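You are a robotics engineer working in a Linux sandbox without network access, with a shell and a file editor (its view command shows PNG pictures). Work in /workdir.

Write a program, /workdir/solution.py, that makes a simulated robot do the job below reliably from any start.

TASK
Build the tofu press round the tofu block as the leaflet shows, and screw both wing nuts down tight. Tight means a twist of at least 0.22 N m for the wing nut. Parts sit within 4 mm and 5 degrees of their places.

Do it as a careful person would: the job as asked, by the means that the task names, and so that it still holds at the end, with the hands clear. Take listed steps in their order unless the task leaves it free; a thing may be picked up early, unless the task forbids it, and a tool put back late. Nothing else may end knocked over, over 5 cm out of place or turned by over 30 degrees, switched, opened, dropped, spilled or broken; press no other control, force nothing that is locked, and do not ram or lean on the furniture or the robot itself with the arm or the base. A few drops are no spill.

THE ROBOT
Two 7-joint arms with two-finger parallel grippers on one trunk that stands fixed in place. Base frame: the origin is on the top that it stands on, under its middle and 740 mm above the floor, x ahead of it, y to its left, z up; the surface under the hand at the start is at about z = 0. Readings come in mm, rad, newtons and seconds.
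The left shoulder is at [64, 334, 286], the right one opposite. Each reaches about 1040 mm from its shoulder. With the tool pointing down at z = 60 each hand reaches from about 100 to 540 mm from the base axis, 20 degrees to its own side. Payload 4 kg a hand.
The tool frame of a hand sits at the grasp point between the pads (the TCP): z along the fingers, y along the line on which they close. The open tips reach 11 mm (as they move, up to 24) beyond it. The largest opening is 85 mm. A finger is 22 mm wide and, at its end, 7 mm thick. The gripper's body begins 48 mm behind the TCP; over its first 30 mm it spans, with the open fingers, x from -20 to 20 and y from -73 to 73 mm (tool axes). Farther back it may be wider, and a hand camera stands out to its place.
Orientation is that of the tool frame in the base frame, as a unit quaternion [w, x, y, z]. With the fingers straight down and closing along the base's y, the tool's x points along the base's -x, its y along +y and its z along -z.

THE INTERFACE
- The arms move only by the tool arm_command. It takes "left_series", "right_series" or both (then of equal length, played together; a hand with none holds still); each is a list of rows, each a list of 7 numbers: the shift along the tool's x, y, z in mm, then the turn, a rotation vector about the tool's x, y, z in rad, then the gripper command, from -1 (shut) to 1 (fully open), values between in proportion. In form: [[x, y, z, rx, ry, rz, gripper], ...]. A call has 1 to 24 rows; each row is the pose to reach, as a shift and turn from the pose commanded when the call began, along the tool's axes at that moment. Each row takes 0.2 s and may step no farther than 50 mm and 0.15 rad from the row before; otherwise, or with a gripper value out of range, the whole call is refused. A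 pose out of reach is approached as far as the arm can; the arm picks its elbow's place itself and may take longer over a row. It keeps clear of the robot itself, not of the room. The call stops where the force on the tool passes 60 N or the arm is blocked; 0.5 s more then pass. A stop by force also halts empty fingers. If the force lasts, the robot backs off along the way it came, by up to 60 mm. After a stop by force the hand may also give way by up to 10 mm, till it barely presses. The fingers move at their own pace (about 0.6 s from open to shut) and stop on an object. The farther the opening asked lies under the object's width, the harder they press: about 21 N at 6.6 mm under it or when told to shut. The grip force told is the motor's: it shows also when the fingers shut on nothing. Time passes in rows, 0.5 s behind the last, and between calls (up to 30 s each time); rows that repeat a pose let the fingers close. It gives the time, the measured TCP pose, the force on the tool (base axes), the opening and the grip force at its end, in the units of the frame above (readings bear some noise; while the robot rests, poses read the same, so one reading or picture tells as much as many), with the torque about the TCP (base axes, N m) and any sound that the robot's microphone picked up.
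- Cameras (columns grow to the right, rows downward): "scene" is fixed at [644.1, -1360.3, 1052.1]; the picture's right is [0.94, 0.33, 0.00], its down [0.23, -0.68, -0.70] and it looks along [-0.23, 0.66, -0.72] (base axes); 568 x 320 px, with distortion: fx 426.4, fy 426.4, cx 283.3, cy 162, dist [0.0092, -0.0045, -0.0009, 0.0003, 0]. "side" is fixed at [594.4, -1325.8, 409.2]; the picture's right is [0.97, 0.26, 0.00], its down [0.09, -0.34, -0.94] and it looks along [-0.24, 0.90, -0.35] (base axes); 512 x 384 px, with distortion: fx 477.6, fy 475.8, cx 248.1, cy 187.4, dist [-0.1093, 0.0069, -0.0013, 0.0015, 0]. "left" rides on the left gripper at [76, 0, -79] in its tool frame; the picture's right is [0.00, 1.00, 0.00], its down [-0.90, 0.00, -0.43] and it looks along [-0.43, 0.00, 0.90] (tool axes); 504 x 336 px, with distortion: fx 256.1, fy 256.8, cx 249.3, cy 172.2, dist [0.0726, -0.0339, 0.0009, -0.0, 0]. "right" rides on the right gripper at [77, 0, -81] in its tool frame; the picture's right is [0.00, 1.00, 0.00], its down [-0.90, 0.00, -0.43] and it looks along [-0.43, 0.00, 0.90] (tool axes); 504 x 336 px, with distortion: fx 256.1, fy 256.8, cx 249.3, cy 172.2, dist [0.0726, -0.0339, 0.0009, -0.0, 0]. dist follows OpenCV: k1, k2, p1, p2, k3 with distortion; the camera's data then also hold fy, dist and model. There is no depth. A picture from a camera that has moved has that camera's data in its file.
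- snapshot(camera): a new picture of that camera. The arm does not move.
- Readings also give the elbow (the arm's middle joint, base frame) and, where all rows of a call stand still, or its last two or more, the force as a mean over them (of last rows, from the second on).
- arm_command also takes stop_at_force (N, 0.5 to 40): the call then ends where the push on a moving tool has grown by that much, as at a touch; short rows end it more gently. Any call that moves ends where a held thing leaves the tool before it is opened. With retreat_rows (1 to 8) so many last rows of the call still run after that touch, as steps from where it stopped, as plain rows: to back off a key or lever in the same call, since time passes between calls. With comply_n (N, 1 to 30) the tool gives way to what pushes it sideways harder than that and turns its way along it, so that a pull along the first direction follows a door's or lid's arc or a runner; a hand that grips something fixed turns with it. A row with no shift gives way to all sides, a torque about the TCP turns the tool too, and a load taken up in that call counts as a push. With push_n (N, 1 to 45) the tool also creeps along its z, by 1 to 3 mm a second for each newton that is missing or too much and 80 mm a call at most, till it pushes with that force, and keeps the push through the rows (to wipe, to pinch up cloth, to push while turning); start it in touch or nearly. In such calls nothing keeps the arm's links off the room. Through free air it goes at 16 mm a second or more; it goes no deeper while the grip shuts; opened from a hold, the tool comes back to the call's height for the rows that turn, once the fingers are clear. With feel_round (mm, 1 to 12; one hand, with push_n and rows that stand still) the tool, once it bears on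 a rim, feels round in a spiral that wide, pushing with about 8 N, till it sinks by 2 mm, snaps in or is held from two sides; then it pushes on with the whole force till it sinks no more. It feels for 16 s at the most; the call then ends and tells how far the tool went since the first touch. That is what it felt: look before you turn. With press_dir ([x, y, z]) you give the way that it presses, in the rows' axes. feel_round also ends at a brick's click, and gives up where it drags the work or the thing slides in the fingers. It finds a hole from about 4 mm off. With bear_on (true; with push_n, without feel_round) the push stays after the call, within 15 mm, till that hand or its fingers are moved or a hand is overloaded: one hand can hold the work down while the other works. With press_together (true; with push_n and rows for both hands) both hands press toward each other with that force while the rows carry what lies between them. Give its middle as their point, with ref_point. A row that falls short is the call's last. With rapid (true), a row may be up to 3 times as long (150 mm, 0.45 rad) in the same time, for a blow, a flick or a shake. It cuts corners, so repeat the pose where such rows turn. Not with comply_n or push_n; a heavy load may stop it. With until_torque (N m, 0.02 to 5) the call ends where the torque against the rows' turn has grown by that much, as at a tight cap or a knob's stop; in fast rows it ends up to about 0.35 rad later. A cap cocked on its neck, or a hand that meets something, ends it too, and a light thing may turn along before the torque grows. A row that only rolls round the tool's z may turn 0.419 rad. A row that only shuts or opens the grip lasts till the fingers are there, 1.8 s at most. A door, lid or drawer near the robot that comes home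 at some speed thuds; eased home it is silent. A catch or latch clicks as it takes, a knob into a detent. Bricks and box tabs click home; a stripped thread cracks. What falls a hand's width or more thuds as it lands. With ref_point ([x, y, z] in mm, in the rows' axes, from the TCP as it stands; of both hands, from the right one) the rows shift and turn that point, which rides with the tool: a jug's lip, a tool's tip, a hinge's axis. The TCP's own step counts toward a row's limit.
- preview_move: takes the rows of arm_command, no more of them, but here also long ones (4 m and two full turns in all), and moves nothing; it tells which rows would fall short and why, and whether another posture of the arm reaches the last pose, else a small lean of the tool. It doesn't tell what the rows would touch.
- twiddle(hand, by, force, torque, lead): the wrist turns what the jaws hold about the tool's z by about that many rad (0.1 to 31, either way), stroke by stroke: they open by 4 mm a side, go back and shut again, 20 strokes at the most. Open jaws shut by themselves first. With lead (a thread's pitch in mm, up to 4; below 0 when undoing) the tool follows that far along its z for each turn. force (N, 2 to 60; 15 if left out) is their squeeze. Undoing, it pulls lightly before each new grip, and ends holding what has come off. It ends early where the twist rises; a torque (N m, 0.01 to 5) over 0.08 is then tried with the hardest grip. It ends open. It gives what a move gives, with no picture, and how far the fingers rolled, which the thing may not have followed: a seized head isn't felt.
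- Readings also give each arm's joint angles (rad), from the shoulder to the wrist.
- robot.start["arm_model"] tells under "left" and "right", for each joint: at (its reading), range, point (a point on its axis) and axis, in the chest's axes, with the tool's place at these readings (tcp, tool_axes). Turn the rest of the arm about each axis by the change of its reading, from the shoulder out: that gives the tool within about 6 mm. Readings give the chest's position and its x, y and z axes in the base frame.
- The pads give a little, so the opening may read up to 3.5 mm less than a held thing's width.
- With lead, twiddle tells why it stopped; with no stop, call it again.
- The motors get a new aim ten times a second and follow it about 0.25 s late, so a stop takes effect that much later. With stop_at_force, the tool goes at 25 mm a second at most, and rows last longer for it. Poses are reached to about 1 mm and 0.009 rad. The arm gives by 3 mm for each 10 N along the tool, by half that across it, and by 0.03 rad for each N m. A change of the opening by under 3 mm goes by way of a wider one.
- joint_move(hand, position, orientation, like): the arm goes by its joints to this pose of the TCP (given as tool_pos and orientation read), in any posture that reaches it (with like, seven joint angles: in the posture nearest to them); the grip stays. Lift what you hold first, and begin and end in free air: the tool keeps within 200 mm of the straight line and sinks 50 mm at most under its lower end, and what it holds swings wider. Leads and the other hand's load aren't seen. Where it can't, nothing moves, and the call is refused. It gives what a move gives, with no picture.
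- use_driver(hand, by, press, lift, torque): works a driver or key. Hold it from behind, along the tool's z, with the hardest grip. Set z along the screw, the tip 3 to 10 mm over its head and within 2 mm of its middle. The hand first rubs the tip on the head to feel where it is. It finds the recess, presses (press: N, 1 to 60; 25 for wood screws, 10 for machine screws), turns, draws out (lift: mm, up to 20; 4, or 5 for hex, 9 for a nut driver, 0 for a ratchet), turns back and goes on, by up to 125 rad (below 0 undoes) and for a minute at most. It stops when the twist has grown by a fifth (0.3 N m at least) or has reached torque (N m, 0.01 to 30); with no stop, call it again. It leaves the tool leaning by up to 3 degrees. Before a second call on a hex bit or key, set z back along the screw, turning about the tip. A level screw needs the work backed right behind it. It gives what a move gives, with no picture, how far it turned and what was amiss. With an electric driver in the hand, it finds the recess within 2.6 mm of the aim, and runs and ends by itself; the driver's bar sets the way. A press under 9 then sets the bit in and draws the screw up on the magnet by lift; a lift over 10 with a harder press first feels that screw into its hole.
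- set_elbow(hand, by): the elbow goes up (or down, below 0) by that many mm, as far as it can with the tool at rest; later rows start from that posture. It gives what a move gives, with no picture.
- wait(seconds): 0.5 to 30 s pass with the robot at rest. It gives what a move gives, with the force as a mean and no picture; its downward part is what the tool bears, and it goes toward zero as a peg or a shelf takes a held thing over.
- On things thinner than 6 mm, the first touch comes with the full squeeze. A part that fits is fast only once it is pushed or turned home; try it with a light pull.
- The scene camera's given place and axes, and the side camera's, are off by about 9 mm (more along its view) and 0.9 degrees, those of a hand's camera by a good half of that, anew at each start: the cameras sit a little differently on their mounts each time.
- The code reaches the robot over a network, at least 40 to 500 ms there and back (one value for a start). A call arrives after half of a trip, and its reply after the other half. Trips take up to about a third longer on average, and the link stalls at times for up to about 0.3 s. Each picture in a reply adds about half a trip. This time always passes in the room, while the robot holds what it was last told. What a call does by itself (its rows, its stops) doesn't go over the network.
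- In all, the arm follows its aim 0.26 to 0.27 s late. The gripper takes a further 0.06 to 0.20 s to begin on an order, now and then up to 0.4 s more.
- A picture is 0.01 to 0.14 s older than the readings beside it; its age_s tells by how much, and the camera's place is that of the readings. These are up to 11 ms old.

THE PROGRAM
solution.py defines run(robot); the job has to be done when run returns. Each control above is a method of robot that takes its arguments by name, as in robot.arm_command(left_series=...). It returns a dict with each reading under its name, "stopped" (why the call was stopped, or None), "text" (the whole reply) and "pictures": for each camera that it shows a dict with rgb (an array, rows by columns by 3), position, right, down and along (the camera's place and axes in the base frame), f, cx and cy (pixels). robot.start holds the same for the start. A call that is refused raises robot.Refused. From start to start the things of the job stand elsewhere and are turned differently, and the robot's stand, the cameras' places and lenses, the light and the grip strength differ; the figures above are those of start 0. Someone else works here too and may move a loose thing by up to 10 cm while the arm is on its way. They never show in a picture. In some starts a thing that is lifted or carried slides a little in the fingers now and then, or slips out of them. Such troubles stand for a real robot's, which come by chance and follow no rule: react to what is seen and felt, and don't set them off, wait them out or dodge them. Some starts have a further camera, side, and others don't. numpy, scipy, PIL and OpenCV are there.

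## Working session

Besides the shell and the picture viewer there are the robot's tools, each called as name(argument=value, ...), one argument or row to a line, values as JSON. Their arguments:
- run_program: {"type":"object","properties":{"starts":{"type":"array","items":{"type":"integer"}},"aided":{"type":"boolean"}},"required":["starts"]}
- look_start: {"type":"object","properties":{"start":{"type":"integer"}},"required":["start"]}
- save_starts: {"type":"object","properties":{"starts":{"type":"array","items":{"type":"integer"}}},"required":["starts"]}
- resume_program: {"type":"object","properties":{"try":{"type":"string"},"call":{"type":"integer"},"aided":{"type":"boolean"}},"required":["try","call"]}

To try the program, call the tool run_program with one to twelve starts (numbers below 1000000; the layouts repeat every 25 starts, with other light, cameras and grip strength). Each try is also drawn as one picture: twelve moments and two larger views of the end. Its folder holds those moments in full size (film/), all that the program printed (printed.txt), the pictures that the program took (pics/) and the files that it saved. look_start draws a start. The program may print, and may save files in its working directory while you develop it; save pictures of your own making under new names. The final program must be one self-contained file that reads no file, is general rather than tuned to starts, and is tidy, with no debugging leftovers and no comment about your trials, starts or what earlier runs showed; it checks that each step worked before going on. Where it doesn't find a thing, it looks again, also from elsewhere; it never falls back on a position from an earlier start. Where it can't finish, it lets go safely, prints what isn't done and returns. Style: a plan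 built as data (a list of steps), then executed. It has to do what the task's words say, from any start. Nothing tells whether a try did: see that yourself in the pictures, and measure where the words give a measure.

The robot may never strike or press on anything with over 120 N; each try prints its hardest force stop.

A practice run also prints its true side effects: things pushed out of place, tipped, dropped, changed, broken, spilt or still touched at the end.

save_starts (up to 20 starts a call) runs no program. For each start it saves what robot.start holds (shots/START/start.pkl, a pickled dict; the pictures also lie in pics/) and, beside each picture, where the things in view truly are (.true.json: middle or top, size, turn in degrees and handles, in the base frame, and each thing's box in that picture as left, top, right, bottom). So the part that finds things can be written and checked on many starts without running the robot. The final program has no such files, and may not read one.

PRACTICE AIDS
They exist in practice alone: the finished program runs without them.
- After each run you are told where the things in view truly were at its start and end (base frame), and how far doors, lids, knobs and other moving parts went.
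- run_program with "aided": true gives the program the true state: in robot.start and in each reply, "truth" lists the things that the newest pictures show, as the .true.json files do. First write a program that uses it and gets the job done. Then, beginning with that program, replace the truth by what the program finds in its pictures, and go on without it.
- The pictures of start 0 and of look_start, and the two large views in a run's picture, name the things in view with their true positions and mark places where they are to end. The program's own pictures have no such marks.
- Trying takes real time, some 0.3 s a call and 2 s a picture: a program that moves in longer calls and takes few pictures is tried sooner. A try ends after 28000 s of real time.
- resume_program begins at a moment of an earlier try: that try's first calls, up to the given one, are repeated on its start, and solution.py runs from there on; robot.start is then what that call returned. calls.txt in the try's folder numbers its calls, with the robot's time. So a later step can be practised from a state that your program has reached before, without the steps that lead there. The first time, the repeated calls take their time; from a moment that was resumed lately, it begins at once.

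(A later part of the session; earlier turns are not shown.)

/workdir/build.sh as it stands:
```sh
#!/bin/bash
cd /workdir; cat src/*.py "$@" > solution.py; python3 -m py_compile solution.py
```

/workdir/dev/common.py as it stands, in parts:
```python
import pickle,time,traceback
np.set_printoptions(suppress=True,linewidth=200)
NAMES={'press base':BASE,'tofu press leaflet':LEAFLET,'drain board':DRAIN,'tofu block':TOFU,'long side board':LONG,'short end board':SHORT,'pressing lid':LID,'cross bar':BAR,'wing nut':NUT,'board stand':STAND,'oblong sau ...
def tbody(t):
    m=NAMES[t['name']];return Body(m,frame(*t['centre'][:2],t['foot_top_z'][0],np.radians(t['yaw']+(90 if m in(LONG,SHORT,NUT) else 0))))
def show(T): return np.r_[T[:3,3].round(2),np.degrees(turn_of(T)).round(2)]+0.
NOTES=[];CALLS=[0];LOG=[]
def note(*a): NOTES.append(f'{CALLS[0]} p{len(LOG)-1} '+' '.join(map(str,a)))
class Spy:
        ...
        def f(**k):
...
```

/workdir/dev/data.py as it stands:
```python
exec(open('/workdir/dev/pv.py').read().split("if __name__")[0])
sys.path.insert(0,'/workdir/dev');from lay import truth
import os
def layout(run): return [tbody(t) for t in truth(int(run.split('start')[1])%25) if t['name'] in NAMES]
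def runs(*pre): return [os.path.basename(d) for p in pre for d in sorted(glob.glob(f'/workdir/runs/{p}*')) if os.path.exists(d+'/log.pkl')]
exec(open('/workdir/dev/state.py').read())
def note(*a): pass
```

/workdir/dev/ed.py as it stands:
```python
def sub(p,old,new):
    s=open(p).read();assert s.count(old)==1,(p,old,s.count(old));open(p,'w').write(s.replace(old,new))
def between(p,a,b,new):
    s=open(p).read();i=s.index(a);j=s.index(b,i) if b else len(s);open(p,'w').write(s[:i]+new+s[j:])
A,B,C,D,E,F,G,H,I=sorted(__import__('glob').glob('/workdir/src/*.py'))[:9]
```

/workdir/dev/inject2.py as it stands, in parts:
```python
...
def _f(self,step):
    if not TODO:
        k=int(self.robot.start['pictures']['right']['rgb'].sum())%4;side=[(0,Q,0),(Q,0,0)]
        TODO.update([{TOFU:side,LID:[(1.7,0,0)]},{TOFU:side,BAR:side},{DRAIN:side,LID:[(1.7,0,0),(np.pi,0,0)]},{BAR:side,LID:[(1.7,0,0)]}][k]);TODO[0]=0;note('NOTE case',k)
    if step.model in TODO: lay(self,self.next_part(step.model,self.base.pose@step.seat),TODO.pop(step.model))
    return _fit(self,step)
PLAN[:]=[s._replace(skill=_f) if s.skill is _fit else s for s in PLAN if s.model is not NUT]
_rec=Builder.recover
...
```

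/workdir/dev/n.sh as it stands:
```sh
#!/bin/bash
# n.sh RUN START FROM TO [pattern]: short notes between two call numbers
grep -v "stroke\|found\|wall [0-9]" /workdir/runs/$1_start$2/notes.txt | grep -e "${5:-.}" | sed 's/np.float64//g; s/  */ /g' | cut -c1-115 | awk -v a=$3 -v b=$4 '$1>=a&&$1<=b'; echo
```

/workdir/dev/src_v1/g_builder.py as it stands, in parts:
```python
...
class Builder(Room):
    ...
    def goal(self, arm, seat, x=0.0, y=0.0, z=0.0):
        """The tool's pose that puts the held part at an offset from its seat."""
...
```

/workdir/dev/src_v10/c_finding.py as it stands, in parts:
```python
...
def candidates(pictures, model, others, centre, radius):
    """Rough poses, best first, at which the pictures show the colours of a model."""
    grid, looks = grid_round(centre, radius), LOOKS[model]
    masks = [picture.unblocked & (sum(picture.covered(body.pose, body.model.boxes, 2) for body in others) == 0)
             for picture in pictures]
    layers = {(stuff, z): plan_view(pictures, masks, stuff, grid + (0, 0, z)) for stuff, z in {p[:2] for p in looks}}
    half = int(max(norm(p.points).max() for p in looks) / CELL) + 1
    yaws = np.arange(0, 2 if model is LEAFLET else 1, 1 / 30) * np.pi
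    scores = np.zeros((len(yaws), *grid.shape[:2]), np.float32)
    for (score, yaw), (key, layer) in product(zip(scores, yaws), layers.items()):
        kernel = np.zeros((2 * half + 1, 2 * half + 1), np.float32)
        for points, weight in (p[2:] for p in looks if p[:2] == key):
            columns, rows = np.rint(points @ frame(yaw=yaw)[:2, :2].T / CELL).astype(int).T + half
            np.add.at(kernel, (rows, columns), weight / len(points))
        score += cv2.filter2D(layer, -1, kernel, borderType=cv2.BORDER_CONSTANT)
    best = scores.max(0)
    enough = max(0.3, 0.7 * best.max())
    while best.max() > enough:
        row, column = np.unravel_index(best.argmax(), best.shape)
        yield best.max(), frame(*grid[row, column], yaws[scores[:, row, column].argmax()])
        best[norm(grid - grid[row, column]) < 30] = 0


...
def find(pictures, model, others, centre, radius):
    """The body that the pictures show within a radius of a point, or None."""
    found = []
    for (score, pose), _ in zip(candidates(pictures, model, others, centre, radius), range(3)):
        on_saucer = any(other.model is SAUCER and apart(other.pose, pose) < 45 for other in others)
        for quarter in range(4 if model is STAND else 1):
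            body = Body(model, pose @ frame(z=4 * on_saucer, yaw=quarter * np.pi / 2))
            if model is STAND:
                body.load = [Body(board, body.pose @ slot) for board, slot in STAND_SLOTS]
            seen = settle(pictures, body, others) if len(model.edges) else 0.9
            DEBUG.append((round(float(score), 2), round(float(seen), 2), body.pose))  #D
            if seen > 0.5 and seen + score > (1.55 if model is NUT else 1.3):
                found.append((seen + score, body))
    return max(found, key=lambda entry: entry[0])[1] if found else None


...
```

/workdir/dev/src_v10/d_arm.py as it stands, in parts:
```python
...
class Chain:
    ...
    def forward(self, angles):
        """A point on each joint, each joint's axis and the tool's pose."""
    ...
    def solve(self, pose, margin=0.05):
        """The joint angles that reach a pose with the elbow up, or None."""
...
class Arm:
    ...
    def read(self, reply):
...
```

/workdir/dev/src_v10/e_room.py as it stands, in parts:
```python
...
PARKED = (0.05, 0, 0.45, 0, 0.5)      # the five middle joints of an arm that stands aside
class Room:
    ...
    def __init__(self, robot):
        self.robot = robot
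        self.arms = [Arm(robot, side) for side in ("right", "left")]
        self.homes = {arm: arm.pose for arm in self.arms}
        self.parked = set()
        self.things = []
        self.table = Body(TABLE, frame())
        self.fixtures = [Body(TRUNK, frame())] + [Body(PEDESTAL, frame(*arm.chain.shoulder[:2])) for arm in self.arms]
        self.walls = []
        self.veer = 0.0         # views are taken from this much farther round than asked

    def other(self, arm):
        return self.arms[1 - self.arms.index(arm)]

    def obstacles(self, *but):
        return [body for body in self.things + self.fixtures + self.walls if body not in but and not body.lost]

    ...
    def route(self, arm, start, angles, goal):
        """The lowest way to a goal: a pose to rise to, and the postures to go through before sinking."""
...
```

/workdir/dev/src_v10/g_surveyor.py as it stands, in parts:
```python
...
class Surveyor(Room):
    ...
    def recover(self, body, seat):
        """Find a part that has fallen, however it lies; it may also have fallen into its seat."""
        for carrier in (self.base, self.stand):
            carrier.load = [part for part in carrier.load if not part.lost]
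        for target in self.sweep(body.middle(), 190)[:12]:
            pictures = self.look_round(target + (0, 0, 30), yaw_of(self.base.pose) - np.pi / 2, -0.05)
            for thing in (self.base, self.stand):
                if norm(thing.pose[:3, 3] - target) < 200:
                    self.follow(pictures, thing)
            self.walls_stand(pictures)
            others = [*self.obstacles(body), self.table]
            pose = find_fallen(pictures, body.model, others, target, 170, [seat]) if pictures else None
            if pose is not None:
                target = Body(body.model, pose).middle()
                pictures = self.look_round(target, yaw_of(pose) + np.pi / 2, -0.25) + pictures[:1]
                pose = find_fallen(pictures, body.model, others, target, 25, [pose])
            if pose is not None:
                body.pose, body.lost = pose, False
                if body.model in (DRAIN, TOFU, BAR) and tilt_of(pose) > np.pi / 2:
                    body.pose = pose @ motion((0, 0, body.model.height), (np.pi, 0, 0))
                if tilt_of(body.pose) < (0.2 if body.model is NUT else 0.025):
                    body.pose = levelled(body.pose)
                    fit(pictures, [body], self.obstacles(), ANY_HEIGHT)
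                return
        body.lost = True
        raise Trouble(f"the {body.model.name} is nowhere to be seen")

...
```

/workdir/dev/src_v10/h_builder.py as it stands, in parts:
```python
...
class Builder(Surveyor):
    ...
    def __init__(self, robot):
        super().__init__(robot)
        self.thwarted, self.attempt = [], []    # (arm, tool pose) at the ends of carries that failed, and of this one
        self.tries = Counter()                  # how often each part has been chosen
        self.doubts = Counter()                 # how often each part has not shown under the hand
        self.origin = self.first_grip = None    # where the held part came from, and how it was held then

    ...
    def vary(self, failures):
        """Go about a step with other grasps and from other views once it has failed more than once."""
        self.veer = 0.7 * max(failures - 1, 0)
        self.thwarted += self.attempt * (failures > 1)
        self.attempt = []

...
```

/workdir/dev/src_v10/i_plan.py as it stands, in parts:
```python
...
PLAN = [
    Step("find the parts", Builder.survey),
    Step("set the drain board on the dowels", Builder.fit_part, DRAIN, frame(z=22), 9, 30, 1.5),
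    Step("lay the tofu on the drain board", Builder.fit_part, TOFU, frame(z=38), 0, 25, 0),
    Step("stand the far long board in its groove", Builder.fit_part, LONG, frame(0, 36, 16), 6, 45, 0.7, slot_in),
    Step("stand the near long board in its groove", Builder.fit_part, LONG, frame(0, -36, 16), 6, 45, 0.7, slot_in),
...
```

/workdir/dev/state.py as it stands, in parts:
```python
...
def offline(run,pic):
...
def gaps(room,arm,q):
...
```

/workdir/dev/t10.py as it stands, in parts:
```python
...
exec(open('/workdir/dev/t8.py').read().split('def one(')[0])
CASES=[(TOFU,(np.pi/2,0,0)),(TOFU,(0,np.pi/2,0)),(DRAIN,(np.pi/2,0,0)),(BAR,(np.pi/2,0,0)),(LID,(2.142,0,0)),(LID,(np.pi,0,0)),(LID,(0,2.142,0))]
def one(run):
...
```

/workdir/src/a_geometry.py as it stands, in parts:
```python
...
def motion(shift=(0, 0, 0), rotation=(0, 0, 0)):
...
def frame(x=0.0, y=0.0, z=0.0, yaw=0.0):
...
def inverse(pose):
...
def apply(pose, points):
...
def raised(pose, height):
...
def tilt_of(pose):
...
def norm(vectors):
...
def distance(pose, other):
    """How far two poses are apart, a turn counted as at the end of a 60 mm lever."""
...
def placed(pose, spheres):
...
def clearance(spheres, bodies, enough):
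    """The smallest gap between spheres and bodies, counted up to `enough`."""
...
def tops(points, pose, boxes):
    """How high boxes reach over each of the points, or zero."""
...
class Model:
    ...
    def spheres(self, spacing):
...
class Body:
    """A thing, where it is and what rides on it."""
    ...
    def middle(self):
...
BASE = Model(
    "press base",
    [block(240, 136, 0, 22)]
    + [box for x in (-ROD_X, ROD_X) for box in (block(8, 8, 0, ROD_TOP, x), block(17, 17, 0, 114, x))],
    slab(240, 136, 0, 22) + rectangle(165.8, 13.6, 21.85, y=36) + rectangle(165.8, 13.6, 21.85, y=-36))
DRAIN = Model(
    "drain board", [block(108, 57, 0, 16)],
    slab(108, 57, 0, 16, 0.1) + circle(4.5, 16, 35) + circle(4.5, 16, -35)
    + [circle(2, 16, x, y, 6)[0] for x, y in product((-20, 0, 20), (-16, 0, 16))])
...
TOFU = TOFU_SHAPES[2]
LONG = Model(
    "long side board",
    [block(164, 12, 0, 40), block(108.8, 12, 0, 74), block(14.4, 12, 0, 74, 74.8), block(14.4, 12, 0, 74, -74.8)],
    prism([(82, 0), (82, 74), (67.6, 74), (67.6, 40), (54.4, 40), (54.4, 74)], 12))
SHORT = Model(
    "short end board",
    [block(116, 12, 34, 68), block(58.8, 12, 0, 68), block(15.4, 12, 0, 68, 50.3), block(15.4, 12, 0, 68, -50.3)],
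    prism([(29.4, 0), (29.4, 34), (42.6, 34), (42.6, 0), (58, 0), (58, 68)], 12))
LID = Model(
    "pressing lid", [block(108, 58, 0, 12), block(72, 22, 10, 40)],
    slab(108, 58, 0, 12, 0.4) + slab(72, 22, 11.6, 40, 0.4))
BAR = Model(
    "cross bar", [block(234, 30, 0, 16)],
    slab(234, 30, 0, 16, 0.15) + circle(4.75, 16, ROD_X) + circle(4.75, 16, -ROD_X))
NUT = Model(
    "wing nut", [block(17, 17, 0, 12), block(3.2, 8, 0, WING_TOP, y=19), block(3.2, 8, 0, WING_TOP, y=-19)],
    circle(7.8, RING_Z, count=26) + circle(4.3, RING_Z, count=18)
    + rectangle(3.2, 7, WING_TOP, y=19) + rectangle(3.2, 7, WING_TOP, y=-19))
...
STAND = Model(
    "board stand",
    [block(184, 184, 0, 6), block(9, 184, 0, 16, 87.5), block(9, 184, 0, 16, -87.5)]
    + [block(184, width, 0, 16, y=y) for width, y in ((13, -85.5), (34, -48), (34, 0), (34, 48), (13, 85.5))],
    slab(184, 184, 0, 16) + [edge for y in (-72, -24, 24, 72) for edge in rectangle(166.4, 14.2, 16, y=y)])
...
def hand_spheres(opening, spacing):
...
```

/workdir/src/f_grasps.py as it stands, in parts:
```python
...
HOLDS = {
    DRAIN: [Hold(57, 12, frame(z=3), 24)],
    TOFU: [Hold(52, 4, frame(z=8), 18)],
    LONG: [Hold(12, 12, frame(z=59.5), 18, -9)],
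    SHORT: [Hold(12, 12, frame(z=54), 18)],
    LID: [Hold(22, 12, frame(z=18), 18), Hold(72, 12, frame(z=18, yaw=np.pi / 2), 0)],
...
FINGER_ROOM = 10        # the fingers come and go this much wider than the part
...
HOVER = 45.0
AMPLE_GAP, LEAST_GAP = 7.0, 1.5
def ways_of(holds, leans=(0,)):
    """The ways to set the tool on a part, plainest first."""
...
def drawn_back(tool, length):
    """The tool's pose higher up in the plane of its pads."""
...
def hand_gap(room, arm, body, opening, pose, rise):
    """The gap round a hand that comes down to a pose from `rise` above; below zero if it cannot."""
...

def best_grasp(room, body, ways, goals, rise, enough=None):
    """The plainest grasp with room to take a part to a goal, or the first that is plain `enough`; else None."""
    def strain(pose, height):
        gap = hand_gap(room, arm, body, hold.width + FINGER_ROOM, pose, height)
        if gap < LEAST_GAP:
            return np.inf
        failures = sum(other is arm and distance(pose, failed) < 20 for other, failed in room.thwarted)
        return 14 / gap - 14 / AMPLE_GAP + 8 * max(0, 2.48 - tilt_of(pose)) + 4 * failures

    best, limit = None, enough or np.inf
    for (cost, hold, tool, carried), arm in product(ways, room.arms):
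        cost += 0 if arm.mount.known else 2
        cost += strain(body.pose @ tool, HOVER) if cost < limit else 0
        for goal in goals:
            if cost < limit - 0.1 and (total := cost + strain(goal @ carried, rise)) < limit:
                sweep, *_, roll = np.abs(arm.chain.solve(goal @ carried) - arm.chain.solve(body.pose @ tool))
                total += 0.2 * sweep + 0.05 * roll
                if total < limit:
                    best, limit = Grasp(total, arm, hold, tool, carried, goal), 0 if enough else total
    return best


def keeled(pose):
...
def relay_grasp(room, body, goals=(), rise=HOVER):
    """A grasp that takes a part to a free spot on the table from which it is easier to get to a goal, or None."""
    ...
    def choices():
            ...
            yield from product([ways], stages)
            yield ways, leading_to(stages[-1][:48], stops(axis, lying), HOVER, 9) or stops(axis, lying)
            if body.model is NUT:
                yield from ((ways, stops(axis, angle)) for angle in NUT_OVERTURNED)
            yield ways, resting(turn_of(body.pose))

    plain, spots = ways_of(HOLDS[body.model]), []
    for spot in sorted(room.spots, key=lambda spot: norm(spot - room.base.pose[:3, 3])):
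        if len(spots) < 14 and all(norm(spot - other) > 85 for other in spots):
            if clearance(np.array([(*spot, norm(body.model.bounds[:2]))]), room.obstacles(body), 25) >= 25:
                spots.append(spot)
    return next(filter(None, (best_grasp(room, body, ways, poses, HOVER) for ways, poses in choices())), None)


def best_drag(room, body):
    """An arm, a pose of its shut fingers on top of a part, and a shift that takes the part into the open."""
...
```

```bash
cd /workdir && python3 - <<'E'
exec(open('dev/ed.py').read())
sub(F,'''def best_grasp(room, body, ways, goals, rise, enough=None):''','''def snags(body, opening, pose):
    """Whether the open hand would catch on a part itself, on its way down to a pose or up from it."""
    swept = [placed(drawn_back(pose, height), hand_spheres(opening, 6.0)) for height in (10, 22, 36)]
    return clearance(np.vstack(swept), [body], 1) < 1


def best_grasp(room, body, ways, goals, rise, enough=None):''')
sub(F,'''    def strain(pose, height):
        gap = hand_gap(room, arm, body, hold.width + FINGER_ROOM, pose, height)
        if gap < LEAST_GAP:
            return np.inf
        failures = sum(other is arm and distance(pose, failed) < 20 for other, failed in room.thwarted)
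        return 14 / gap - 14 / AMPLE_GAP + 8 * max(0, 2.48 - tilt_of(pose)) + 4 * failures
''','''    def strain(place, grip, height):
        pose, opening = place @ grip, hold.width + FINGER_ROOM
        gap = hand_gap(room, arm, body, opening, pose, height)
        if gap < LEAST_GAP or keeled(place) and snags(Body(body.model, place), opening, pose):
            return np.inf
        return 14 / gap - 14 / AMPLE_GAP + 8 * max(0, 2.48 - tilt_of(pose)) + 4 * room.failures_near(arm, pose)
''')
sub(F,'strain(body.pose @ tool, HOVER)','strain(body.pose, tool, HOVER)')
sub(F,'strain(goal @ carried, rise)','strain(goal, carried, rise)')
sub(F,'for other in spots):','for other in (body.pose[:3, 3], *spots)):')
sub(F,'''    return next(filter(None, (best_grasp(room, body, ways, poses, HOVER) for ways, poses in choices())), None)
''','''    grasps = filter(None, (best_grasp(room, body, ways, poses, HOVER) for ways, poses in choices()))
    return next((grasp for grasp in grasps if room.failures_near(grasp.arm, body.pose @ grasp.tool) < 2.5), None)
''')
sub(E,'''        self.veer = 0.0         # views are taken from this much farther round than asked
''','''        self.veer = 0.0         # views are taken from this much farther round than asked
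        self.thwarted = []      # (arm, tool pose) at the ends of carries that failed
''')
sub(E,'''    def obstacles(self, *but):''','''    def failures_near(self, arm, pose):
        """How often an arm has failed at a pose, failures farther off counting less."""
        return sum(np.interp(distance(pose, failed), (20, 25, 150), (1, 0.5, 0))
                   for other, failed in self.thwarted if other is arm)

    def obstacles(self, *but):''')
sub(H,'''        self.thwarted, self.attempt = [], []    # (arm, tool pose) at the ends of carries that failed, and of this one
''','''        self.attempt = []                       # (arm, tool pose) at both ends of the latest carry
''')
sub(H,'''        self.thwarted += self.attempt * (failures > 1)
''','''        self.thwarted = self.thwarted + self.attempt * (failures > 1) if failures else []
''')
sub(G,'''                body.pose, body.lost = pose, False
                if body.model in (DRAIN, TOFU, BAR) and tilt_of(pose) > np.pi / 2:
''','''                top = (0, 0, 1) + 0.2 * body.pose[:3, 2]
                body.pose, body.lost = pose, False
                if body.model in (DRAIN, TOFU, BAR) and pose[:3, 2] @ top < 0:
''')
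sub('dev/t10.py','(LID,(0,2.142,0))]','(NUT,(0,1.9,0)),(LONG,(np.pi/2,0,0))]')
E
./build.sh dev/common.py dev/logged.py; OMP_NUM_THREADS=1 timeout 560 python3 dev/t10.py 6 10; pkill -f t10.py
```

```text
817 tofu  tilt 90 z 26: r w36 37>53 rest90 c4.8; r w52 53>37 rest0 c6.3; r w52 7>7 rest0 c0.7; 10s
817 tofu  tilt 90 z 51: r w52 53>37 rest0 c4.8; r w52 7>7 rest0 c0.7; 2s
815 tofu  tilt 90 z 26: l w36 37>53 rest90 c4.8; r w52 53>37 rest0 c4.8; r w52 7>7 rest0 c0.6; 13s
815 tofu  tilt 90 z 51: r w36 0>0 rest90 c0.2; l w52 53>37 rest0 c4.8; l w52 7>7 rest0 c0.7; 7s
817 drain tilt 90 z 28: l w16 37>53 rest90 c4.8; r w57 53>37 rest0 c7.1; r w57 7>7 rest0 c2.1; 10s
815 drain tilt 90 z 28: l w16 30>60 rest90 c12.0; l w57 53>37 rest0 c4.8; l w57 7>7 rest0 c2.0; 10s
817 cross tilt 90 z 15: l w16 37>53 rest90 c9.5; r w30 53>37 rest0 c4.8; r w30 0>0 rest0 c0.2; 10s
815 cross tilt 90 z 15: r w16 37>53 rest90 c6.1; l w30 53>37 rest0 c4.8; r w30 0>0 rest0 c0.2; 14s
815 press tilt 123 z 20: r w12 33>58 rest32 c9.0; l w22 0>0 rest0 c0.1; 14s
817 press tilt 123 z 20: l w12 33>58 rest32 c8.9; r w22 0>0 rest0 c0.2; 37s
815 press tilt 180 z 20: r w58 0>34 rest146 c0.1; r w12 56>58 rest32 c11.6; l w22 0>0 rest0 c0.1; 67s
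815 wing  tilt 109 z 9: l w46 37>49 rest23 c4.2; l w46 30>30 rest0 c2.1; 2s
815 long  tilt 90 z 6: r w74 30>60 rest90 c20.9; l w12 53>37 rest0 c4.8; r w12 0>0 rest0 c0.1; 16s

818 tofu  tilt 90 z 26: STUCK 14s
818 tofu  tilt 90 z 51: r w52 0>0 rest90 c0.1; r w52 53>37 rest0 c4.9; r w52 7>7 rest0 c0.7; 8s
818 drain tilt 90 z 28: r w16 37>53 rest90 c4.8; r w57 53>37 rest0 c4.8; l w57 7>7 rest0 c2.9; 15s
818 cross tilt 90 z 15: r w16 37>53 rest90 c4.9; l w30 53>37 rest0 c4.9; r w30 0>0 rest0 c0.3; 12s
818 press tilt 123 z 20: r w12 36>60 rest32 c10.2; r w22 0>0 rest0 c0.3; 17s
817 press tilt 180 z 20: r w58 0>34 rest146 c0.1; r w58 34>34 rest146 c0.1; r w12 59>61 rest32 c15.4; l w72 22>22 rest0 c4.7; 168s
817 wing  tilt 109 z 9: l w46 37>49 rest97 c9.7; r w46 37>49 rest11 c4.2; r w46 0>0 rest0 c0.1; 5s
817 long  tilt 90 z 6: r w74 30>60 rest90 c8.6; r w12 53>37 rest0 c4.8; r w12 0>0 rest0 c0.2; 5s

819 tofu  tilt 90 z 26: r w36 37>53 rest90 c4.9; l w52 53>37 rest0 c6.3; r w52 7>7 rest0 c0.6; 10s
819 tofu  tilt 90 z 51: r w52 0>0 rest90 c0.2; r w52 53>37 rest0 c5.0; r w52 7>7 rest0 c0.6; 8s
819 drain tilt 90 z 28: l w16 37>53 rest90 c4.8; r w57 53>37 rest0 c6.3; r w57 7>7 rest0 c2.0; 16s
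819 cross tilt 90 z 15: r w16 37>53 rest90 c4.8; l w30 53>37 rest0 c6.4; l w30 7>7 rest0 c0.8; 5s
819 press tilt 123 z 20: l w12 33>58 rest32 c10.0; l w72 15>15 rest0 c4.6; 18s
818 press tilt 180 z 20: l w58 0>34 rest146 c0.1; r w12 56>58 rest32 c11.6; r w22 0>0 rest0 c0.3; 104s
818 wing  tilt 109 z 9: l w46 15>54 rest40 c4.0; r w46 0>0 rest0 c0.1; 3s
818 long  tilt 90 z 6: l w74 37>53 rest90 c4.9; r w12 53>37 rest0 c5.0; l w12 0>0 rest0 c0.0; 7s

819 press tilt 180 z 20: l w58 0>34 rest146 c0.0; r w12 56>58 rest32 c11.5; l w22 0>0 rest0 c0.2; 92s
819 wing  tilt 109 z 9: STUCK 4s
819 long  tilt 90 z 6: l w74 37>53 rest90 c9.9; l w12 53>37 rest0 c4.9; r w12 0>0 rest0 c0.2; 11s
```

```bash
cd /workdir && cat > /tmp/a.py <<'E'
s=open('/workdir/dev/t10.py').read().split('from multiprocessing')[0];exec(s)
_c=chain;_s=snags
def chain(room,body,o):
    global snags
    if (o,body.model,round(body.middle()[2])) not in(('818',TOFU,26),('819',NUT,9)): return ''
    p=body.pose;near={b.model.name:round(c) for b in room.obstacles(body) if (c:=clearance(placed(p,body.model.spheres(6.)),[b],60))<60}
    try: d=best_drag(room,body)[2].round()
    except Trouble as t: d=t
    snags=lambda*a:False;r=_c(room,body,o);snags=_s
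    return f'{r} {p[:3,3].round()} {near} drag {d}'
one('038_start818');one('038_start819')
E
OMP_NUM_THREADS=1 python3 /tmp/a.py | grep .; python3 - <<'E'
exec(open('/workdir/dev/ed.py').read())
between('/workdir/dev/inject2.py','        TODO.update(',';TODO[0]=0','        TODO.update({LID:[(1.7,0,0),(np.pi,0,0)][:1+k//2]}|({DRAIN:side} if k%2 else {}))')
sub('/workdir/dev/inject2.py','if s.model is not NUT]','if s.model not in(NUT,LONG,SHORT,BAR)]')
E
./build.sh dev/common.py dev/logged.py dev/inject2.py
```

```text
818 tofu  tilt 90 z 26: STUCK 11s [ 762. -633.   26.] {'saucer': 38} drag [11. 28.  0.]
819 wing  tilt 109 z 9: STUCK 5s [258.  -7.  12.] {'press base': 15} drag [-28.  11.   0.]
```

run_program(
  starts=[357,352,353,355,358,359,361,362],
  aided=true,
)

```text
start 357: the program ran to its end; ended at 543 s after 192 calls; force stops 0; side effects: none; picture: runs/042_start357/film.png
truly, at the start (base frame, mm): drain board middle [126.0, -66.0, 8.0], turned -173.0 degrees; tofu block middle [706.0, -523.0, 22.0], turned 44.0 degrees; long side board middle [608.0, -382.0, 43.0], turned 45.0 degrees; long side board middle [642.0, -348.0, 43.0], turned 45.0 degrees; short end board middle [540.0, -450.0, 40.0], turned 45.0 degrees; short end board middle [574.0, -416.0, 40.0], turned 45.0 degrees; pressing lid middle [383.0, -572.0, 20.0], turned 119.0 degrees; cross bar middle [253.0, -130.0, 8.0], turned 45.0 degrees; wing nut middle [242.0, 7.0, 11.0], turned 122.0 degrees; wing nut middle [293.0, -387.0, 11.0], turned 92.0 degrees; press base middle [438.0, -198.0, 71.0], turned -45.0 degrees; tofu press leaflet middle [624.0, -45.0, 133.0], turned -52.0 degrees; board stand middle [591.0, -399.0, 8.0], turned -45.0 degrees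; oblong saucer middle [706.0, -523.0, 5.0], turned 47.0 degrees
truly, at the end (base frame, mm): drain board middle [438.0, -198.0, 30.0], turned 135.0 degrees; tofu block middle [439.0, -198.0, 56.0], turned 135.0 degrees; long side board middle [608.0, -382.0, 43.0], turned 45.0 degrees; long side board middle [642.0, -348.0, 43.0], turned 45.0 degrees; short end board middle [540.0, -450.0, 40.0], turned 45.0 degrees; short end board middle [574.0, -416.0, 40.0], turned 45.0 degrees; pressing lid middle [438.0, -197.0, 94.0], turned 135.0 degrees; cross bar middle [253.0, -130.0, 8.0], turned 45.0 degrees; wing nut middle [242.0, 7.0, 11.0], turned 122.0 degrees; wing nut middle [293.0, -387.0, 11.0], turned 92.0 degrees
The press is built and both wing nuts are tight.

start 352: the program ran to its end; ended at 467 s after 168 calls; force stops 0; side effects: none; picture: runs/042_start352/film.png
truly, at the start (base frame, mm): drain board middle [280.0, 259.0, 8.0], turned -161.0 degrees; tofu block middle [350.0, -562.0, 22.0], turned -19.0 degrees; long side board middle [366.0, -351.0, 43.0], turned -4.0 degrees; long side board middle [413.0, -355.0, 43.0], turned -4.0 degrees; short end board middle [270.0, -344.0, 40.0], turned -4.0 degrees; short end board middle [318.0, -348.0, 40.0], turned -4.0 degrees; pressing lid middle [186.0, -337.0, 20.0], turned -94.0 degrees; cross bar middle [339.0, 115.0, 8.0], turned 10.0 degrees; wing nut middle [196.0, -151.0, 11.0], turned -129.0 degrees; wing nut middle [217.0, 4.0, 11.0], turned -166.0 degrees; tofu press leaflet middle [580.0, -64.0, 133.0], turned -92.0 degrees; press base middle [370.0, -100.0, 71.0], turned -90.0 degrees; oblong saucer middle [350.0, -562.0, 5.0], turned -16.0 degrees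; board stand middle [342.0, -349.0, 8.0], turned -94.0 degrees
truly, at the end (base frame, mm): drain board middle [371.0, -100.0, 30.0], turned 90.0 degrees; tofu block middle [370.0, -101.0, 56.0], turned 90.0 degrees; long side board middle [366.0, -351.0, 43.0], turned -4.0 degrees; long side board middle [413.0, -355.0, 43.0], turned -4.0 degrees; short end board middle [270.0, -344.0, 40.0], turned -4.0 degrees; short end board middle [318.0, -348.0, 40.0], turned -4.0 degrees; pressing lid middle [370.0, -100.0, 94.0], turned -90.0 degrees; cross bar middle [339.0, 115.0, 8.0], turned 10.0 degrees; wing nut middle [196.0, -151.0, 11.0], turned -129.0 degrees; wing nut middle [217.0, 4.0, 11.0], turned -166.0 degrees
set the drain board on the dowels: the drain board slipped out of the fingers
The press is built and both wing nuts are tight.

start 353: the program ran to its end; ended at 476 s after 165 calls; force stops 0; side effects: none; picture: runs/042_start353/film.png
truly, at the start (base frame, mm): drain board middle [180.0, 66.0, 8.0], turned -83.0 degrees; tofu block middle [549.0, -578.0, 22.0], turned 64.0 degrees; long side board middle [487.0, -340.0, 43.0], turned 48.0 degrees; long side board middle [519.0, -304.0, 43.0], turned 48.0 degrees; short end board middle [423.0, -411.0, 40.0], turned 48.0 degrees; short end board middle [455.0, -375.0, 40.0], turned 48.0 degrees; pressing lid middle [225.0, -473.0, 20.0], turned 113.0 degrees; cross bar middle [31.0, -179.0, 8.0], turned -162.0 degrees; wing nut middle [153.0, -300.0, 11.0], turned -137.0 degrees; wing nut middle [528.0, -194.0, 11.0], turned 18.0 degrees; tofu press leaflet middle [579.0, 3.0, 133.0], turned -46.0 degrees; press base middle [332.0, -163.0, 71.0], turned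 -45.0 degrees; board stand middle [471.0, -358.0, 8.0], turned -42.0 degrees; oblong saucer middle [549.0, -578.0, 5.0], turned 67.0 degrees
truly, at the end (base frame, mm): drain board middle [332.0, -162.0, 30.0], turned -45.0 degrees; tofu block middle [333.0, -163.0, 56.0], turned 135.0 degrees; long side board middle [487.0, -340.0, 43.0], turned 48.0 degrees; long side board middle [519.0, -304.0, 43.0], turned 48.0 degrees; short end board middle [423.0, -411.0, 40.0], turned 48.0 degrees; short end board middle [455.0, -375.0, 40.0], turned 48.0 degrees; pressing lid middle [332.0, -163.0, 94.0], turned 135.0 degrees; cross bar middle [31.0, -179.0, 8.0], turned -162.0 degrees; wing nut middle [153.0, -300.0, 11.0], turned -137.0 degrees; wing nut middle [528.0, -194.0, 11.0], turned 18.0 degrees
set the drain board on the dowels: the cross bar is not where it was
set the drain board on the dowels: the drain board does not show under the hand
lay the lid on the tofu: the right arm refused a move: it found no way there; nothing moved
The press is built and both wing nuts are tight.

start 355: the program ran to its end; ended at 259 s after 115 calls; force stops 0; side effects: none; picture: runs/042_start355/film.png
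truly, at the start (base frame, mm): drain board middle [349.0, 323.0, 8.0], turned 21.0 degrees; tofu block middle [280.0, -441.0, 22.0], turned -7.0 degrees; long side board middle [337.0, -242.0, 43.0], turned -4.0 degrees; long side board middle [385.0, -245.0, 43.0], turned -4.0 degrees; short end board middle [241.0, -236.0, 40.0], turned -4.0 degrees; short end board middle [289.0, -239.0, 40.0], turned -4.0 degrees; pressing lid middle [246.0, -17.0, 20.0], turned -93.0 degrees; cross bar middle [118.0, 85.0, 8.0], turned 179.0 degrees; wing nut middle [128.0, -78.0, 11.0], turned 153.0 degrees; wing nut middle [489.0, -28.0, 11.0], turned 112.0 degrees; board stand middle [313.0, -240.0, 8.0], turned -94.0 degrees; tofu press leaflet middle [632.0, -27.0, 133.0], turned -86.0 degrees; press base middle [370.0, 0.0, 71.0], turned -90.0 degrees; oblong saucer middle [280.0, -441.0, 5.0], turned -4.0 degrees
truly, at the end (base frame, mm): drain board middle [370.0, -1.0, 30.0], turned -90.0 degrees; tofu block middle [370.0, 0.0, 56.0], turned 90.0 degrees; long side board middle [337.0, -242.0, 43.0], turned -4.0 degrees; long side board middle [385.0, -245.0, 43.0], turned -4.0 degrees; short end board middle [241.0, -236.0, 40.0], turned -4.0 degrees; short end board middle [289.0, -239.0, 40.0], turned -4.0 degrees; pressing lid middle [370.0, 0.0, 94.0], turned -90.0 degrees; cross bar middle [118.0, 85.0, 8.0], turned 179.0 degrees; wing nut middle [128.0, -78.0, 11.0], turned 153.0 degrees; wing nut middle [489.0, -28.0, 11.0], turned 112.0 degrees
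The press is built and both wing nuts are tight.

start 358: the program ran to its end; ended at 534 s after 169 calls; force stops 0; side effects: none; picture: runs/042_start358/film.png
truly, at the start (base frame, mm): drain board middle [112.0, 78.0, 8.0], turned -74.0 degrees; tofu block middle [394.0, -510.0, 18.0], turned -50.0 degrees; long side board middle [560.0, -271.0, 43.0], turned 55.0 degrees; long side board middle [588.0, -231.0, 43.0], turned 55.0 degrees; short end board middle [505.0, -349.0, 40.0], turned 55.0 degrees; short end board middle [533.0, -310.0, 40.0], turned 55.0 degrees; pressing lid middle [268.0, -361.0, 20.0], turned -59.0 degrees; cross bar middle [200.0, -25.0, 8.0], turned 44.0 degrees; wing nut middle [176.0, -143.0, 11.0], turned 9.0 degrees; wing nut middle [288.0, -243.0, 11.0], turned -89.0 degrees; tofu press leaflet middle [527.0, 92.0, 133.0], turned -37.0 degrees; press base middle [368.0, -127.0, 71.0], turned -45.0 degrees; oblong saucer middle [619.0, -463.0, 5.0], turned 45.0 degrees; board stand middle [547.0, -290.0, 8.0], turned -35.0 degrees
truly, at the end (base frame, mm): drain board middle [368.0, -127.0, 30.0], turned -45.0 degrees; tofu block middle [368.0, -128.0, 56.0], turned -45.0 degrees; long side board middle [560.0, -271.0, 43.0], turned 55.0 degrees; long side board middle [588.0, -231.0, 43.0], turned 55.0 degrees; short end board middle [505.0, -349.0, 40.0], turned 55.0 degrees; short end board middle [533.0, -310.0, 40.0], turned 55.0 degrees; pressing lid middle [367.0, -127.0, 94.0], turned -45.0 degrees; cross bar middle [200.0, -25.0, 8.0], turned 44.0 degrees; wing nut middle [176.0, -143.0, 11.0], turned 9.0 degrees; wing nut middle [288.0, -243.0, 11.0], turned -89.0 degrees
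set the drain board on the dowels: the drain board slipped out of the fingers
lay the lid on the tofu: the pressing lid slipped out of the fingers
The press is built and both wing nuts are tight.

start 359: the program ran to its end; ended at 982 s after 327 calls; force stops 0; side effects: none; picture: runs/042_start359/film.png
truly, at the start (base frame, mm): drain board middle [107.0, -94.0, 8.0], turned -120.0 degrees; tofu block middle [763.0, -616.0, 18.0], turned 67.0 degrees; long side board middle [553.0, -411.0, 43.0], turned 47.0 degrees; long side board middle [586.0, -377.0, 43.0], turned 47.0 degrees; short end board middle [487.0, -481.0, 40.0], turned 47.0 degrees; short end board middle [520.0, -446.0, 40.0], turned 47.0 degrees; pressing lid middle [325.0, -410.0, 20.0], turned 48.0 degrees; cross bar middle [248.0, -129.0, 8.0], turned 47.0 degrees; wing nut middle [295.0, -289.0, 11.0], turned 129.0 degrees; wing nut middle [203.0, -296.0, 11.0], turned 77.0 degrees; tofu press leaflet middle [587.0, -113.0, 133.0], turned -45.0 degrees; board stand middle [537.0, -429.0, 8.0], turned -43.0 degrees; press base middle [403.0, -233.0, 71.0], turned -45.0 degrees; oblong saucer middle [654.0, -569.0, 5.0], turned 45.0 degrees
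truly, at the end (base frame, mm): drain board middle [403.0, -233.0, 30.0], turned 135.0 degrees; tofu block middle [404.0, -233.0, 56.0], turned 135.0 degrees; long side board middle [553.0, -411.0, 43.0], turned 47.0 degrees; long side board middle [586.0, -377.0, 43.0], turned 47.0 degrees; short end board middle [487.0, -481.0, 40.0], turned 47.0 degrees; short end board middle [520.0, -446.0, 40.0], turned 47.0 degrees; pressing lid middle [403.0, -234.0, 94.0], turned 135.0 degrees; cross bar middle [248.0, -129.0, 8.0], turned 47.0 degrees; wing nut middle [295.0, -289.0, 11.0], turned 129.0 degrees; wing nut middle [203.0, -296.0, 11.0], turned 77.0 degrees
lay the tofu on the drain board: the fingers did not close properly on the tofu block
lay the lid on the tofu: the right arm refused a move: it found no way there; nothing moved
lay the lid on the tofu: the right arm refused a move: it found no way there; nothing moved
The press is built and both wing nuts are tight.

start 361: the program ran to its end; ended at 315 s after 141 calls; force stops 0; side effects: none; picture: runs/042_start361/film.png
truly, at the start (base frame, mm): drain board middle [172.0, -20.0, 8.0], turned 131.0 degrees; tofu block middle [791.0, -457.0, 18.0], turned 139.0 degrees; long side board middle [576.0, -406.0, 43.0], turned 42.0 degrees; long side board middle [612.0, -374.0, 43.0], turned 42.0 degrees; short end board middle [505.0, -471.0, 40.0], turned 42.0 degrees; short end board middle [541.0, -438.0, 40.0], turned 42.0 degrees; pressing lid middle [283.0, -433.0, 20.0], turned -49.0 degrees; cross bar middle [290.0, -111.0, 8.0], turned 37.0 degrees; wing nut middle [162.0, -311.0, 11.0], turned -72.0 degrees; wing nut middle [284.0, -318.0, 11.0], turned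 -149.0 degrees; board stand middle [558.0, -422.0, 8.0], turned -48.0 degrees; press base middle [403.0, -233.0, 71.0], turned -45.0 degrees; oblong saucer middle [654.0, -569.0, 5.0], turned 45.0 degrees; tofu press leaflet middle [656.0, -170.0, 133.0], turned -38.0 degrees
truly, at the end (base frame, mm): drain board middle [404.0, -233.0, 30.0], turned 135.0 degrees; tofu block middle [403.0, -233.0, 56.0], turned 135.0 degrees; long side board middle [576.0, -406.0, 43.0], turned 42.0 degrees; long side board middle [612.0, -374.0, 43.0], turned 42.0 degrees; short end board middle [505.0, -471.0, 40.0], turned 42.0 degrees; short end board middle [541.0, -438.0, 40.0], turned 42.0 degrees; pressing lid middle [402.0, -233.0, 94.0], turned -45.0 degrees; cross bar middle [290.0, -111.0, 8.0], turned 37.0 degrees; wing nut middle [162.0, -311.0, 11.0], turned -72.0 degrees; wing nut middle [284.0, -318.0, 11.0], turned -149.0 degrees
lay the lid on the tofu: the right arm refused a move: it found no way there; nothing moved
The press is built and both wing nuts are tight.

start 362: the program ran to its end; ended at 565 s after 226 calls; force stops 0; side effects: none; picture: runs/042_start362/film.png
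truly, at the start (base frame, mm): drain board middle [164.0, -47.0, 8.0], turned 25.0 degrees; tofu block middle [273.0, -583.0, 18.0], turned -111.0 degrees; long side board middle [559.0, -425.0, 43.0], turned 45.0 degrees; long side board middle [593.0, -391.0, 43.0], turned 45.0 degrees; short end board middle [491.0, -493.0, 40.0], turned 45.0 degrees; short end board middle [525.0, -459.0, 40.0], turned 45.0 degrees; pressing lid middle [225.0, -454.0, 20.0], turned 57.0 degrees; cross bar middle [195.0, -184.0, 8.0], turned 50.0 degrees; wing nut middle [443.0, -259.0, 11.0], turned 147.0 degrees; wing nut middle [155.0, -341.0, 11.0], turned -5.0 degrees; tofu press leaflet middle [534.0, -117.0, 133.0], turned -40.0 degrees; press base middle [332.0, -304.0, 71.0], turned -45.0 degrees; board stand middle [542.0, -442.0, 8.0], turned -45.0 degrees
truly, at the end (base frame, mm): drain board middle [333.0, -304.0, 30.0], turned -45.0 degrees; tofu block middle [332.0, -304.0, 56.0], turned -45.0 degrees; long side board middle [559.0, -425.0, 43.0], turned 45.0 degrees; long side board middle [593.0, -391.0, 43.0], turned 45.0 degrees; short end board middle [491.0, -493.0, 40.0], turned 45.0 degrees; short end board middle [525.0, -459.0, 40.0], turned 45.0 degrees; pressing lid middle [333.0, -305.0, 94.0], turned 135.0 degrees; cross bar middle [195.0, -184.0, 8.0], turned 50.0 degrees; wing nut middle [443.0, -259.0, 11.0], turned 147.0 degrees; wing nut middle [155.0, -341.0, 11.0], turned -5.0 degrees
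lay the lid on the tofu: the right arm refused a move: it found no way there; nothing moved
The press is built and both wing nuts are tight.
```

```bash
cd /workdir; python3 dev/sum.py 042 | grep -v ' slip \[\|truth off\|NOTE fallen\|!!' | cut -c1-120; dev/n.sh 042 353 20 75 | cut -c1-160 | head -50; grep found runs/042_start353/notes.txt | cut -c1-200
```

```text
042_start352 pecks 0 1 1 1 | none 0 | slip 0.87@p31 follow 0.93@p37 set 0.9@p32 168 p38 cpu 76
     21 p7 NOTE case 1
     35 p10 TROUBLE the drain board slipped out of the fingers
     130 p32 NOTE cannot lay (1.7, 0, 0)
042_start353 pecks 0 0 1 1 1 1 | none 2 | slip 0.84@p25 follow 0.75@p36 set 0.77@p26 165 p37 cpu 40
     25 p9 NOTE case 2
     33 p12 TROUBLE the cross bar is not where it was
     41 p14 TROUBLE the drain board does not show under the hand
     119 p29 TROUBLE the right arm refused a move: it found no way there; nothing moved
042_start355 pecks 1 1 1 | none 0 | slip 0.9@p18 follow 0.94@p24 set 0.98@p19 115 p25 cpu 31
     21 p7 NOTE case 0
     82 p19 NOTE cannot lay (1.7, 0, 0)
042_start357 pecks 1 1 3 | none 0 | slip 0.79@p35 follow 0.75@p46 set 0.86@p19 192 p47 cpu 112
     21 p7 NOTE case 0
     120 p30 NOTE laid pressing lid [-0.    0.82 -0.57]
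042_start358 pecks 0 1 1 0 1 | none 0 | slip 0.89@p27 follow 0.82@p42 set 1.0@p22 169 p43 cpu 92
     21 p7 NOTE case 0
     35 p10 TROUBLE the drain board slipped out of the fingers
     122 p31 TROUBLE the pressing lid slipped out of the fingers
042_start359 pecks 1 0 2 2 1 2 | none 5 | slip 0.64@p30 follow 0.98@p73 set 0.98@p36 327 p74 cpu 221
     35 p12 NOTE case 2
     94 p25 TROUBLE the fingers did not close properly on the tofu block
     196 p47 NOTE laid pressing lid [-0.    0.83 -0.56]
     196 p47 NOTE cannot lay (3.141592653589793, 0, 0)
     210 p50 TROUBLE the right arm refused a move: it found no way there; nothing moved
     237 p55 TROUBLE the right arm refused a move: it found no way there; nothing moved
042_start361 pecks 1 1 1 1 | none 0 | slip 0.89@p18 follow 0.93@p12 set 0.96@p19 141 p30 cpu 33
     21 p7 NOTE case 2
     96 p22 TROUBLE the right arm refused a move: it found no way there; nothing moved
042_start362 pecks 3 1 1 1 | none 0 | slip 0.83@p34 follow 0.94@p34 set 0.87@p35 226 p50 cpu 82
     21 p7 NOTE case 3
     63 p18 NOTE laid drain board [-1. -0. -0.]
     63 p18 NOTE cannot lay (1.5707963267948966, 0, 0)
     166 p38 TROUBLE the right arm refused a move: it found no way there; nothing moved
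21 p7 mount right [ 5.09 5.7 11.47 -0.13 -0.05 0.81] [ 331.93 -162.85 0. 0. 0. -44.98] 0.990245681836107
25 p9 set the drain board on the dowels
25 p9 NOTE case 2
28 p10 recognise cross bar None []
31 p11 recognise cross bar None []
33 p12 recognise cross bar None [(0.34, 0.0), (0.31, 0.15)]
33 p12 TROUBLE the cross bar is not where it was
33 p12 set the drain board on the dowels
36 p13 recognise drain board [-0.11 0.19 0. 0. 0. -0.01] [(0.92, 0.99)]
36 p13 grasp right 2.0 7 57
41 p14 near 0.13
41 p14 TROUBLE the drain board does not show under the hand
42 p14 set the drain board on the dowels
46 p15 recognise drain board [29.63 56.88 0. 0. 0. -2.34] [(0.83, 0.93)]
46 p15 grasp right 4.4 0 57
51 p16 near 1.0
53 p16 shut 56.8 [-0.6 -0.3 -0.1]
54 p17 near 0.99
62 p19 slip [ 0.1 -0.33 1.19 -0.03 0.04 0.01] 0.99 0.99 56.8
62 p19 follow press base [ 0.09 0.23 -0.11] 1.0
67 p19 peck [ 0.25 -0.47 1.24 0.05 0.21 -0.03] [-0.5 0.5 -0.5] the force
73 p20 follow press base [-0.02 -0.14 0.09] 1.0
73 p20 set [ 0.1 -0.04 -0.19] 1.0
73 p20 lay the tofu on the drain board

13 p3  found press base [ 330.79 -175.8     0.      0.      0.    135.78] [(0.83, 0.99)]
13 p3  found board stand [ 471.42 -344.43    0.      0.      0.    -41.55] [(0.59, 0.55), (0.59, 0.36), (0.59, 0.85), (0.59, 0.46)]
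13 p3  found leaflet [578.77   0.74   0.     0.     0.   -47.09] [(1.08, 0.62), (0.78, 0.63)]
21 p7  found cross bar [ 295.73 -201.9     0.      0.      0.    135.12] [(0.38, 0.0), (0.38, 1.0), (0.33, 0.24)]
21 p7  found pressing lid [ 224.74 -473.15    0.      0.      0.    113.07] [(0.85, 0.84), (0.63, 0.49)]
21 p7  found tofu block None [(0.61, 0.32), (0.49, 0.35), (0.43, 0.47)]
23 p8  found tofu block None [(0.31, 0.24), (0.31, 0.04)]
25 p9  found tofu block [ 549.01 -581.62    0.      0.      0.     63.61] [(0.86, 0.76)]
25 p9  found drain board [179.74  66.16   0.     0.     0.    96.55] [(0.86, 0.95)]
25 p9  found saucer [ 549.93 -580.85    0.      0.      0.     66.  ] [(0.45, 0.9)]
25 p9  found wing nut [ 527.98 -194.28    0.      0.      0.    108.  ] [(0.91, 0.91), (0.74, 1.0), (0.68, 0.52)]
25 p9  found wing nut [ 153.06 -300.07    0.      0.      0.    133.12] [(0.74, 1.0), (0.68, 0.52), (0.66, 0.47)]
119 p29 TROUBLE the right arm refused a move: it found no way there; nothing moved
```

```bash
cd /workdir && python3 - <<'E'
exec(open('dev/ed.py').read())
sub(C,'''    found = []
    for (score, pose), _ in zip(candidates(pictures, model, others, centre, radius), range(3)):
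''','''    found = []
    for (score, pose), _ in zip(candidates(pictures, model, others, centre, radius), range(3)):
''')
sub(C,'''    best = scores.max(0)
''','''    best = scores.max(0)
    for body in others:
        if body.model in (BASE, STAND):
            best[tops(grid.reshape(-1, 3), body.pose, body.model.boxes[:1]).reshape(best.shape) > 0] = 0
''')
sub(C,'at which the pictures show the colours of a model."""','at which the pictures show the colours of a model that stands on the table."""')
E
cat > /tmp/a.py <<'E'
exec(open('/workdir/dev/data.py').read())
np.set_printoptions(suppress=True,precision=2,linewidth=160)
for run,pic in(('042_start361',21),('042_start362',37),('042_start353',28),('042_start359',49),('041_start908',84),('042_start357',21)):
    room,arm=offline(run,pic);self=room;body=[b for b in room.things if b.model is LID][0];st=[s for s in PLAN if s.model is LID][0]
    goals=[room.base.pose@st.seat@frame(yaw=y) for y in(0,np.pi)];spots=[];rot=(1.7,0,0)
    for s in sorted(self.spots,key=lambda s:norm(s-body.pose[:3,3])):
        if len(spots)<12 and all(norm(s-o)>85 for o in spots) and clearance(np.array([(*s,norm(body.model.bounds[:2]))]),self.obstacles(body),15)>=15: spots.append(s)
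    R=[motion(rotation=w*np.array(rot)) for w in(1,-1)];R=[raised(r,-apply(r,body.model.spheres(16.)[:,:3])[:,2].min()) for r in R]
    g=relay_grasp(room,body,goals,55) if keeled(body.pose) else best_grasp(self,body,ways_of(HOLDS[body.model]),[frame(*s,k*np.pi/4+.3)@r for s,k,r in product(spots,range(8),R)],HOVER)
    a=g.arm;print(run,a.side,round(g.cost,1),g.goal[:3,3])
    b=room.other(a);out=room.homes[b][:2,3]-b.chain.shoulder[:2];b.angles=np.array([b.chain.senses[0]*np.arctan2(out[1],out[0]),*PARKED,0.])
    a.held,a.grip,a.opening=body,inverse(g.carried),g.hold.width;s=raised(body.pose@g.tool,HOVER);q=a.chain.solve(s,0)
    r=room.route(a,s,q,raised(g.goal@g.carried,HOVER))
    if r:
        P=[a.chain.solve(r[0],0),*r[1]]
        for u,v in zip(P,P[1:]):
            for x in np.linspace(u,v,3): print('  ',x,a.chain.forward(x)[2][:3,3],gaps(room,a,x))
print(a.chain.range)
E
OMP_NUM_THREADS=1 python3 /tmp/a.py; sed -n 92,100p runs/042_start361/calls.txt; dev/n.sh 042 361 85 100
```

```text
042_start361 right 8.9 [ 292.76 -604.06   30.3 ]
   [0.06 0.37 0.   2.02 0.39 1.31 0.45] [ 285.31 -430.6   201.13] {}
   [-0.14  0.62  0.    1.72  0.47  1.54 -1.11] [ 322.02 -508.66  206.89] {}
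   [-0.34  0.86  0.    1.43  0.56  1.77 -2.66] [ 328.45 -593.02  201.13] {}
042_start362 right 8.9 [ 278.91 -731.86   30.3 ]
   [-0.62  0.43  0.    1.92  0.02  1.44  0.03] [ 228.65 -456.77  201.13] {}
   [-0.58  0.68  0.    1.58  0.37  1.6  -1.22] [ 263.11 -597.92  195.39] {}
   [-0.55  0.94  0.    1.23  0.73  1.76 -2.46] [ 314.6  -720.82  201.13] {}
042_start353 right 8.8 [ 488.84 -743.83   30.3 ]
   [-0.2   0.34  0.    2.08  0.36  1.3   0.4 ] [ 228.42 -471.91  201.13] {}
   [-0.23  0.63  0.    1.68  0.69  1.37 -0.91] [ 375.88 -599.38  200.25] {}
   [-0.25  0.92  0.    1.28  1.02  1.44 -2.23] [ 506.27 -710.79  201.13] {}
042_start359 right 9.0 [ 377.39 -632.41   15.16]
   [-0.04  0.16  0.    2.18  0.59  1.15 -0.79] [ 271.51 -493.82  225.65] {}
   [-0.03  0.3   0.    2.21  0.95  1.11  0.66] [ 312.41 -563.98  229.84] {}
   [-0.03  0.43  0.    2.24  1.32  1.07  2.11] [ 377.39 -601.19  225.65] {}
041_start908 right 8.9 [ 499.33 -569.12   30.3 ]
   [0.18 0.39 0.   1.99 0.22 1.39 0.25] [ 271.51 -358.4   201.13] {}
   [ 0.12  0.65  0.    1.65  0.53  1.51 -1.06] [ 403.68 -446.61  199.48] {}
   [ 0.05  0.91  0.    1.31  0.84  1.63 -2.38] [ 516.76 -536.08  201.13] {}
042_start357 right 8.8 [ 554.01 -795.78   30.3 ]
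   [-0.3   0.64  0.    1.52  0.45  1.47  0.64] [ 385.86 -570.    201.13] {}
   [-0.3   0.87  0.    1.19  0.74  1.5  -0.68] [ 486.39 -677.38  196.31] {}
   [-0.3   1.1   0.    0.86  1.02  1.53 -2.  ] [ 571.44 -762.74  201.13] {}
[[-3.05  3.05]
 [-2.2   2.2 ]
 [-3.05  3.05]
 [ 0.03  2.53]
 [-3.05  3.05]
 [-2.04  2.04]
 [-3.05  3.05]]
92 233.6 s arm_command
93 233.7 s snapshot
94 235.8 s arm_command
95 237.7 s arm_command
96 238.8 s joint_move
97 244.2 s arm_command
98 245.3 s arm_command
99 245.4 s snapshot
100 246.6 s arm_command
85 p20 recognise pressing lid [ 0.19 -0.09 0. 0. 0. 0.06] [(0.93, 1.0)]
85 p20 grasp right 8.9 37 72
90 p21 near 0.91
92 p21 shut 72.1 [-0.7 0.2 0.9]
93 p22 near 0.94
```

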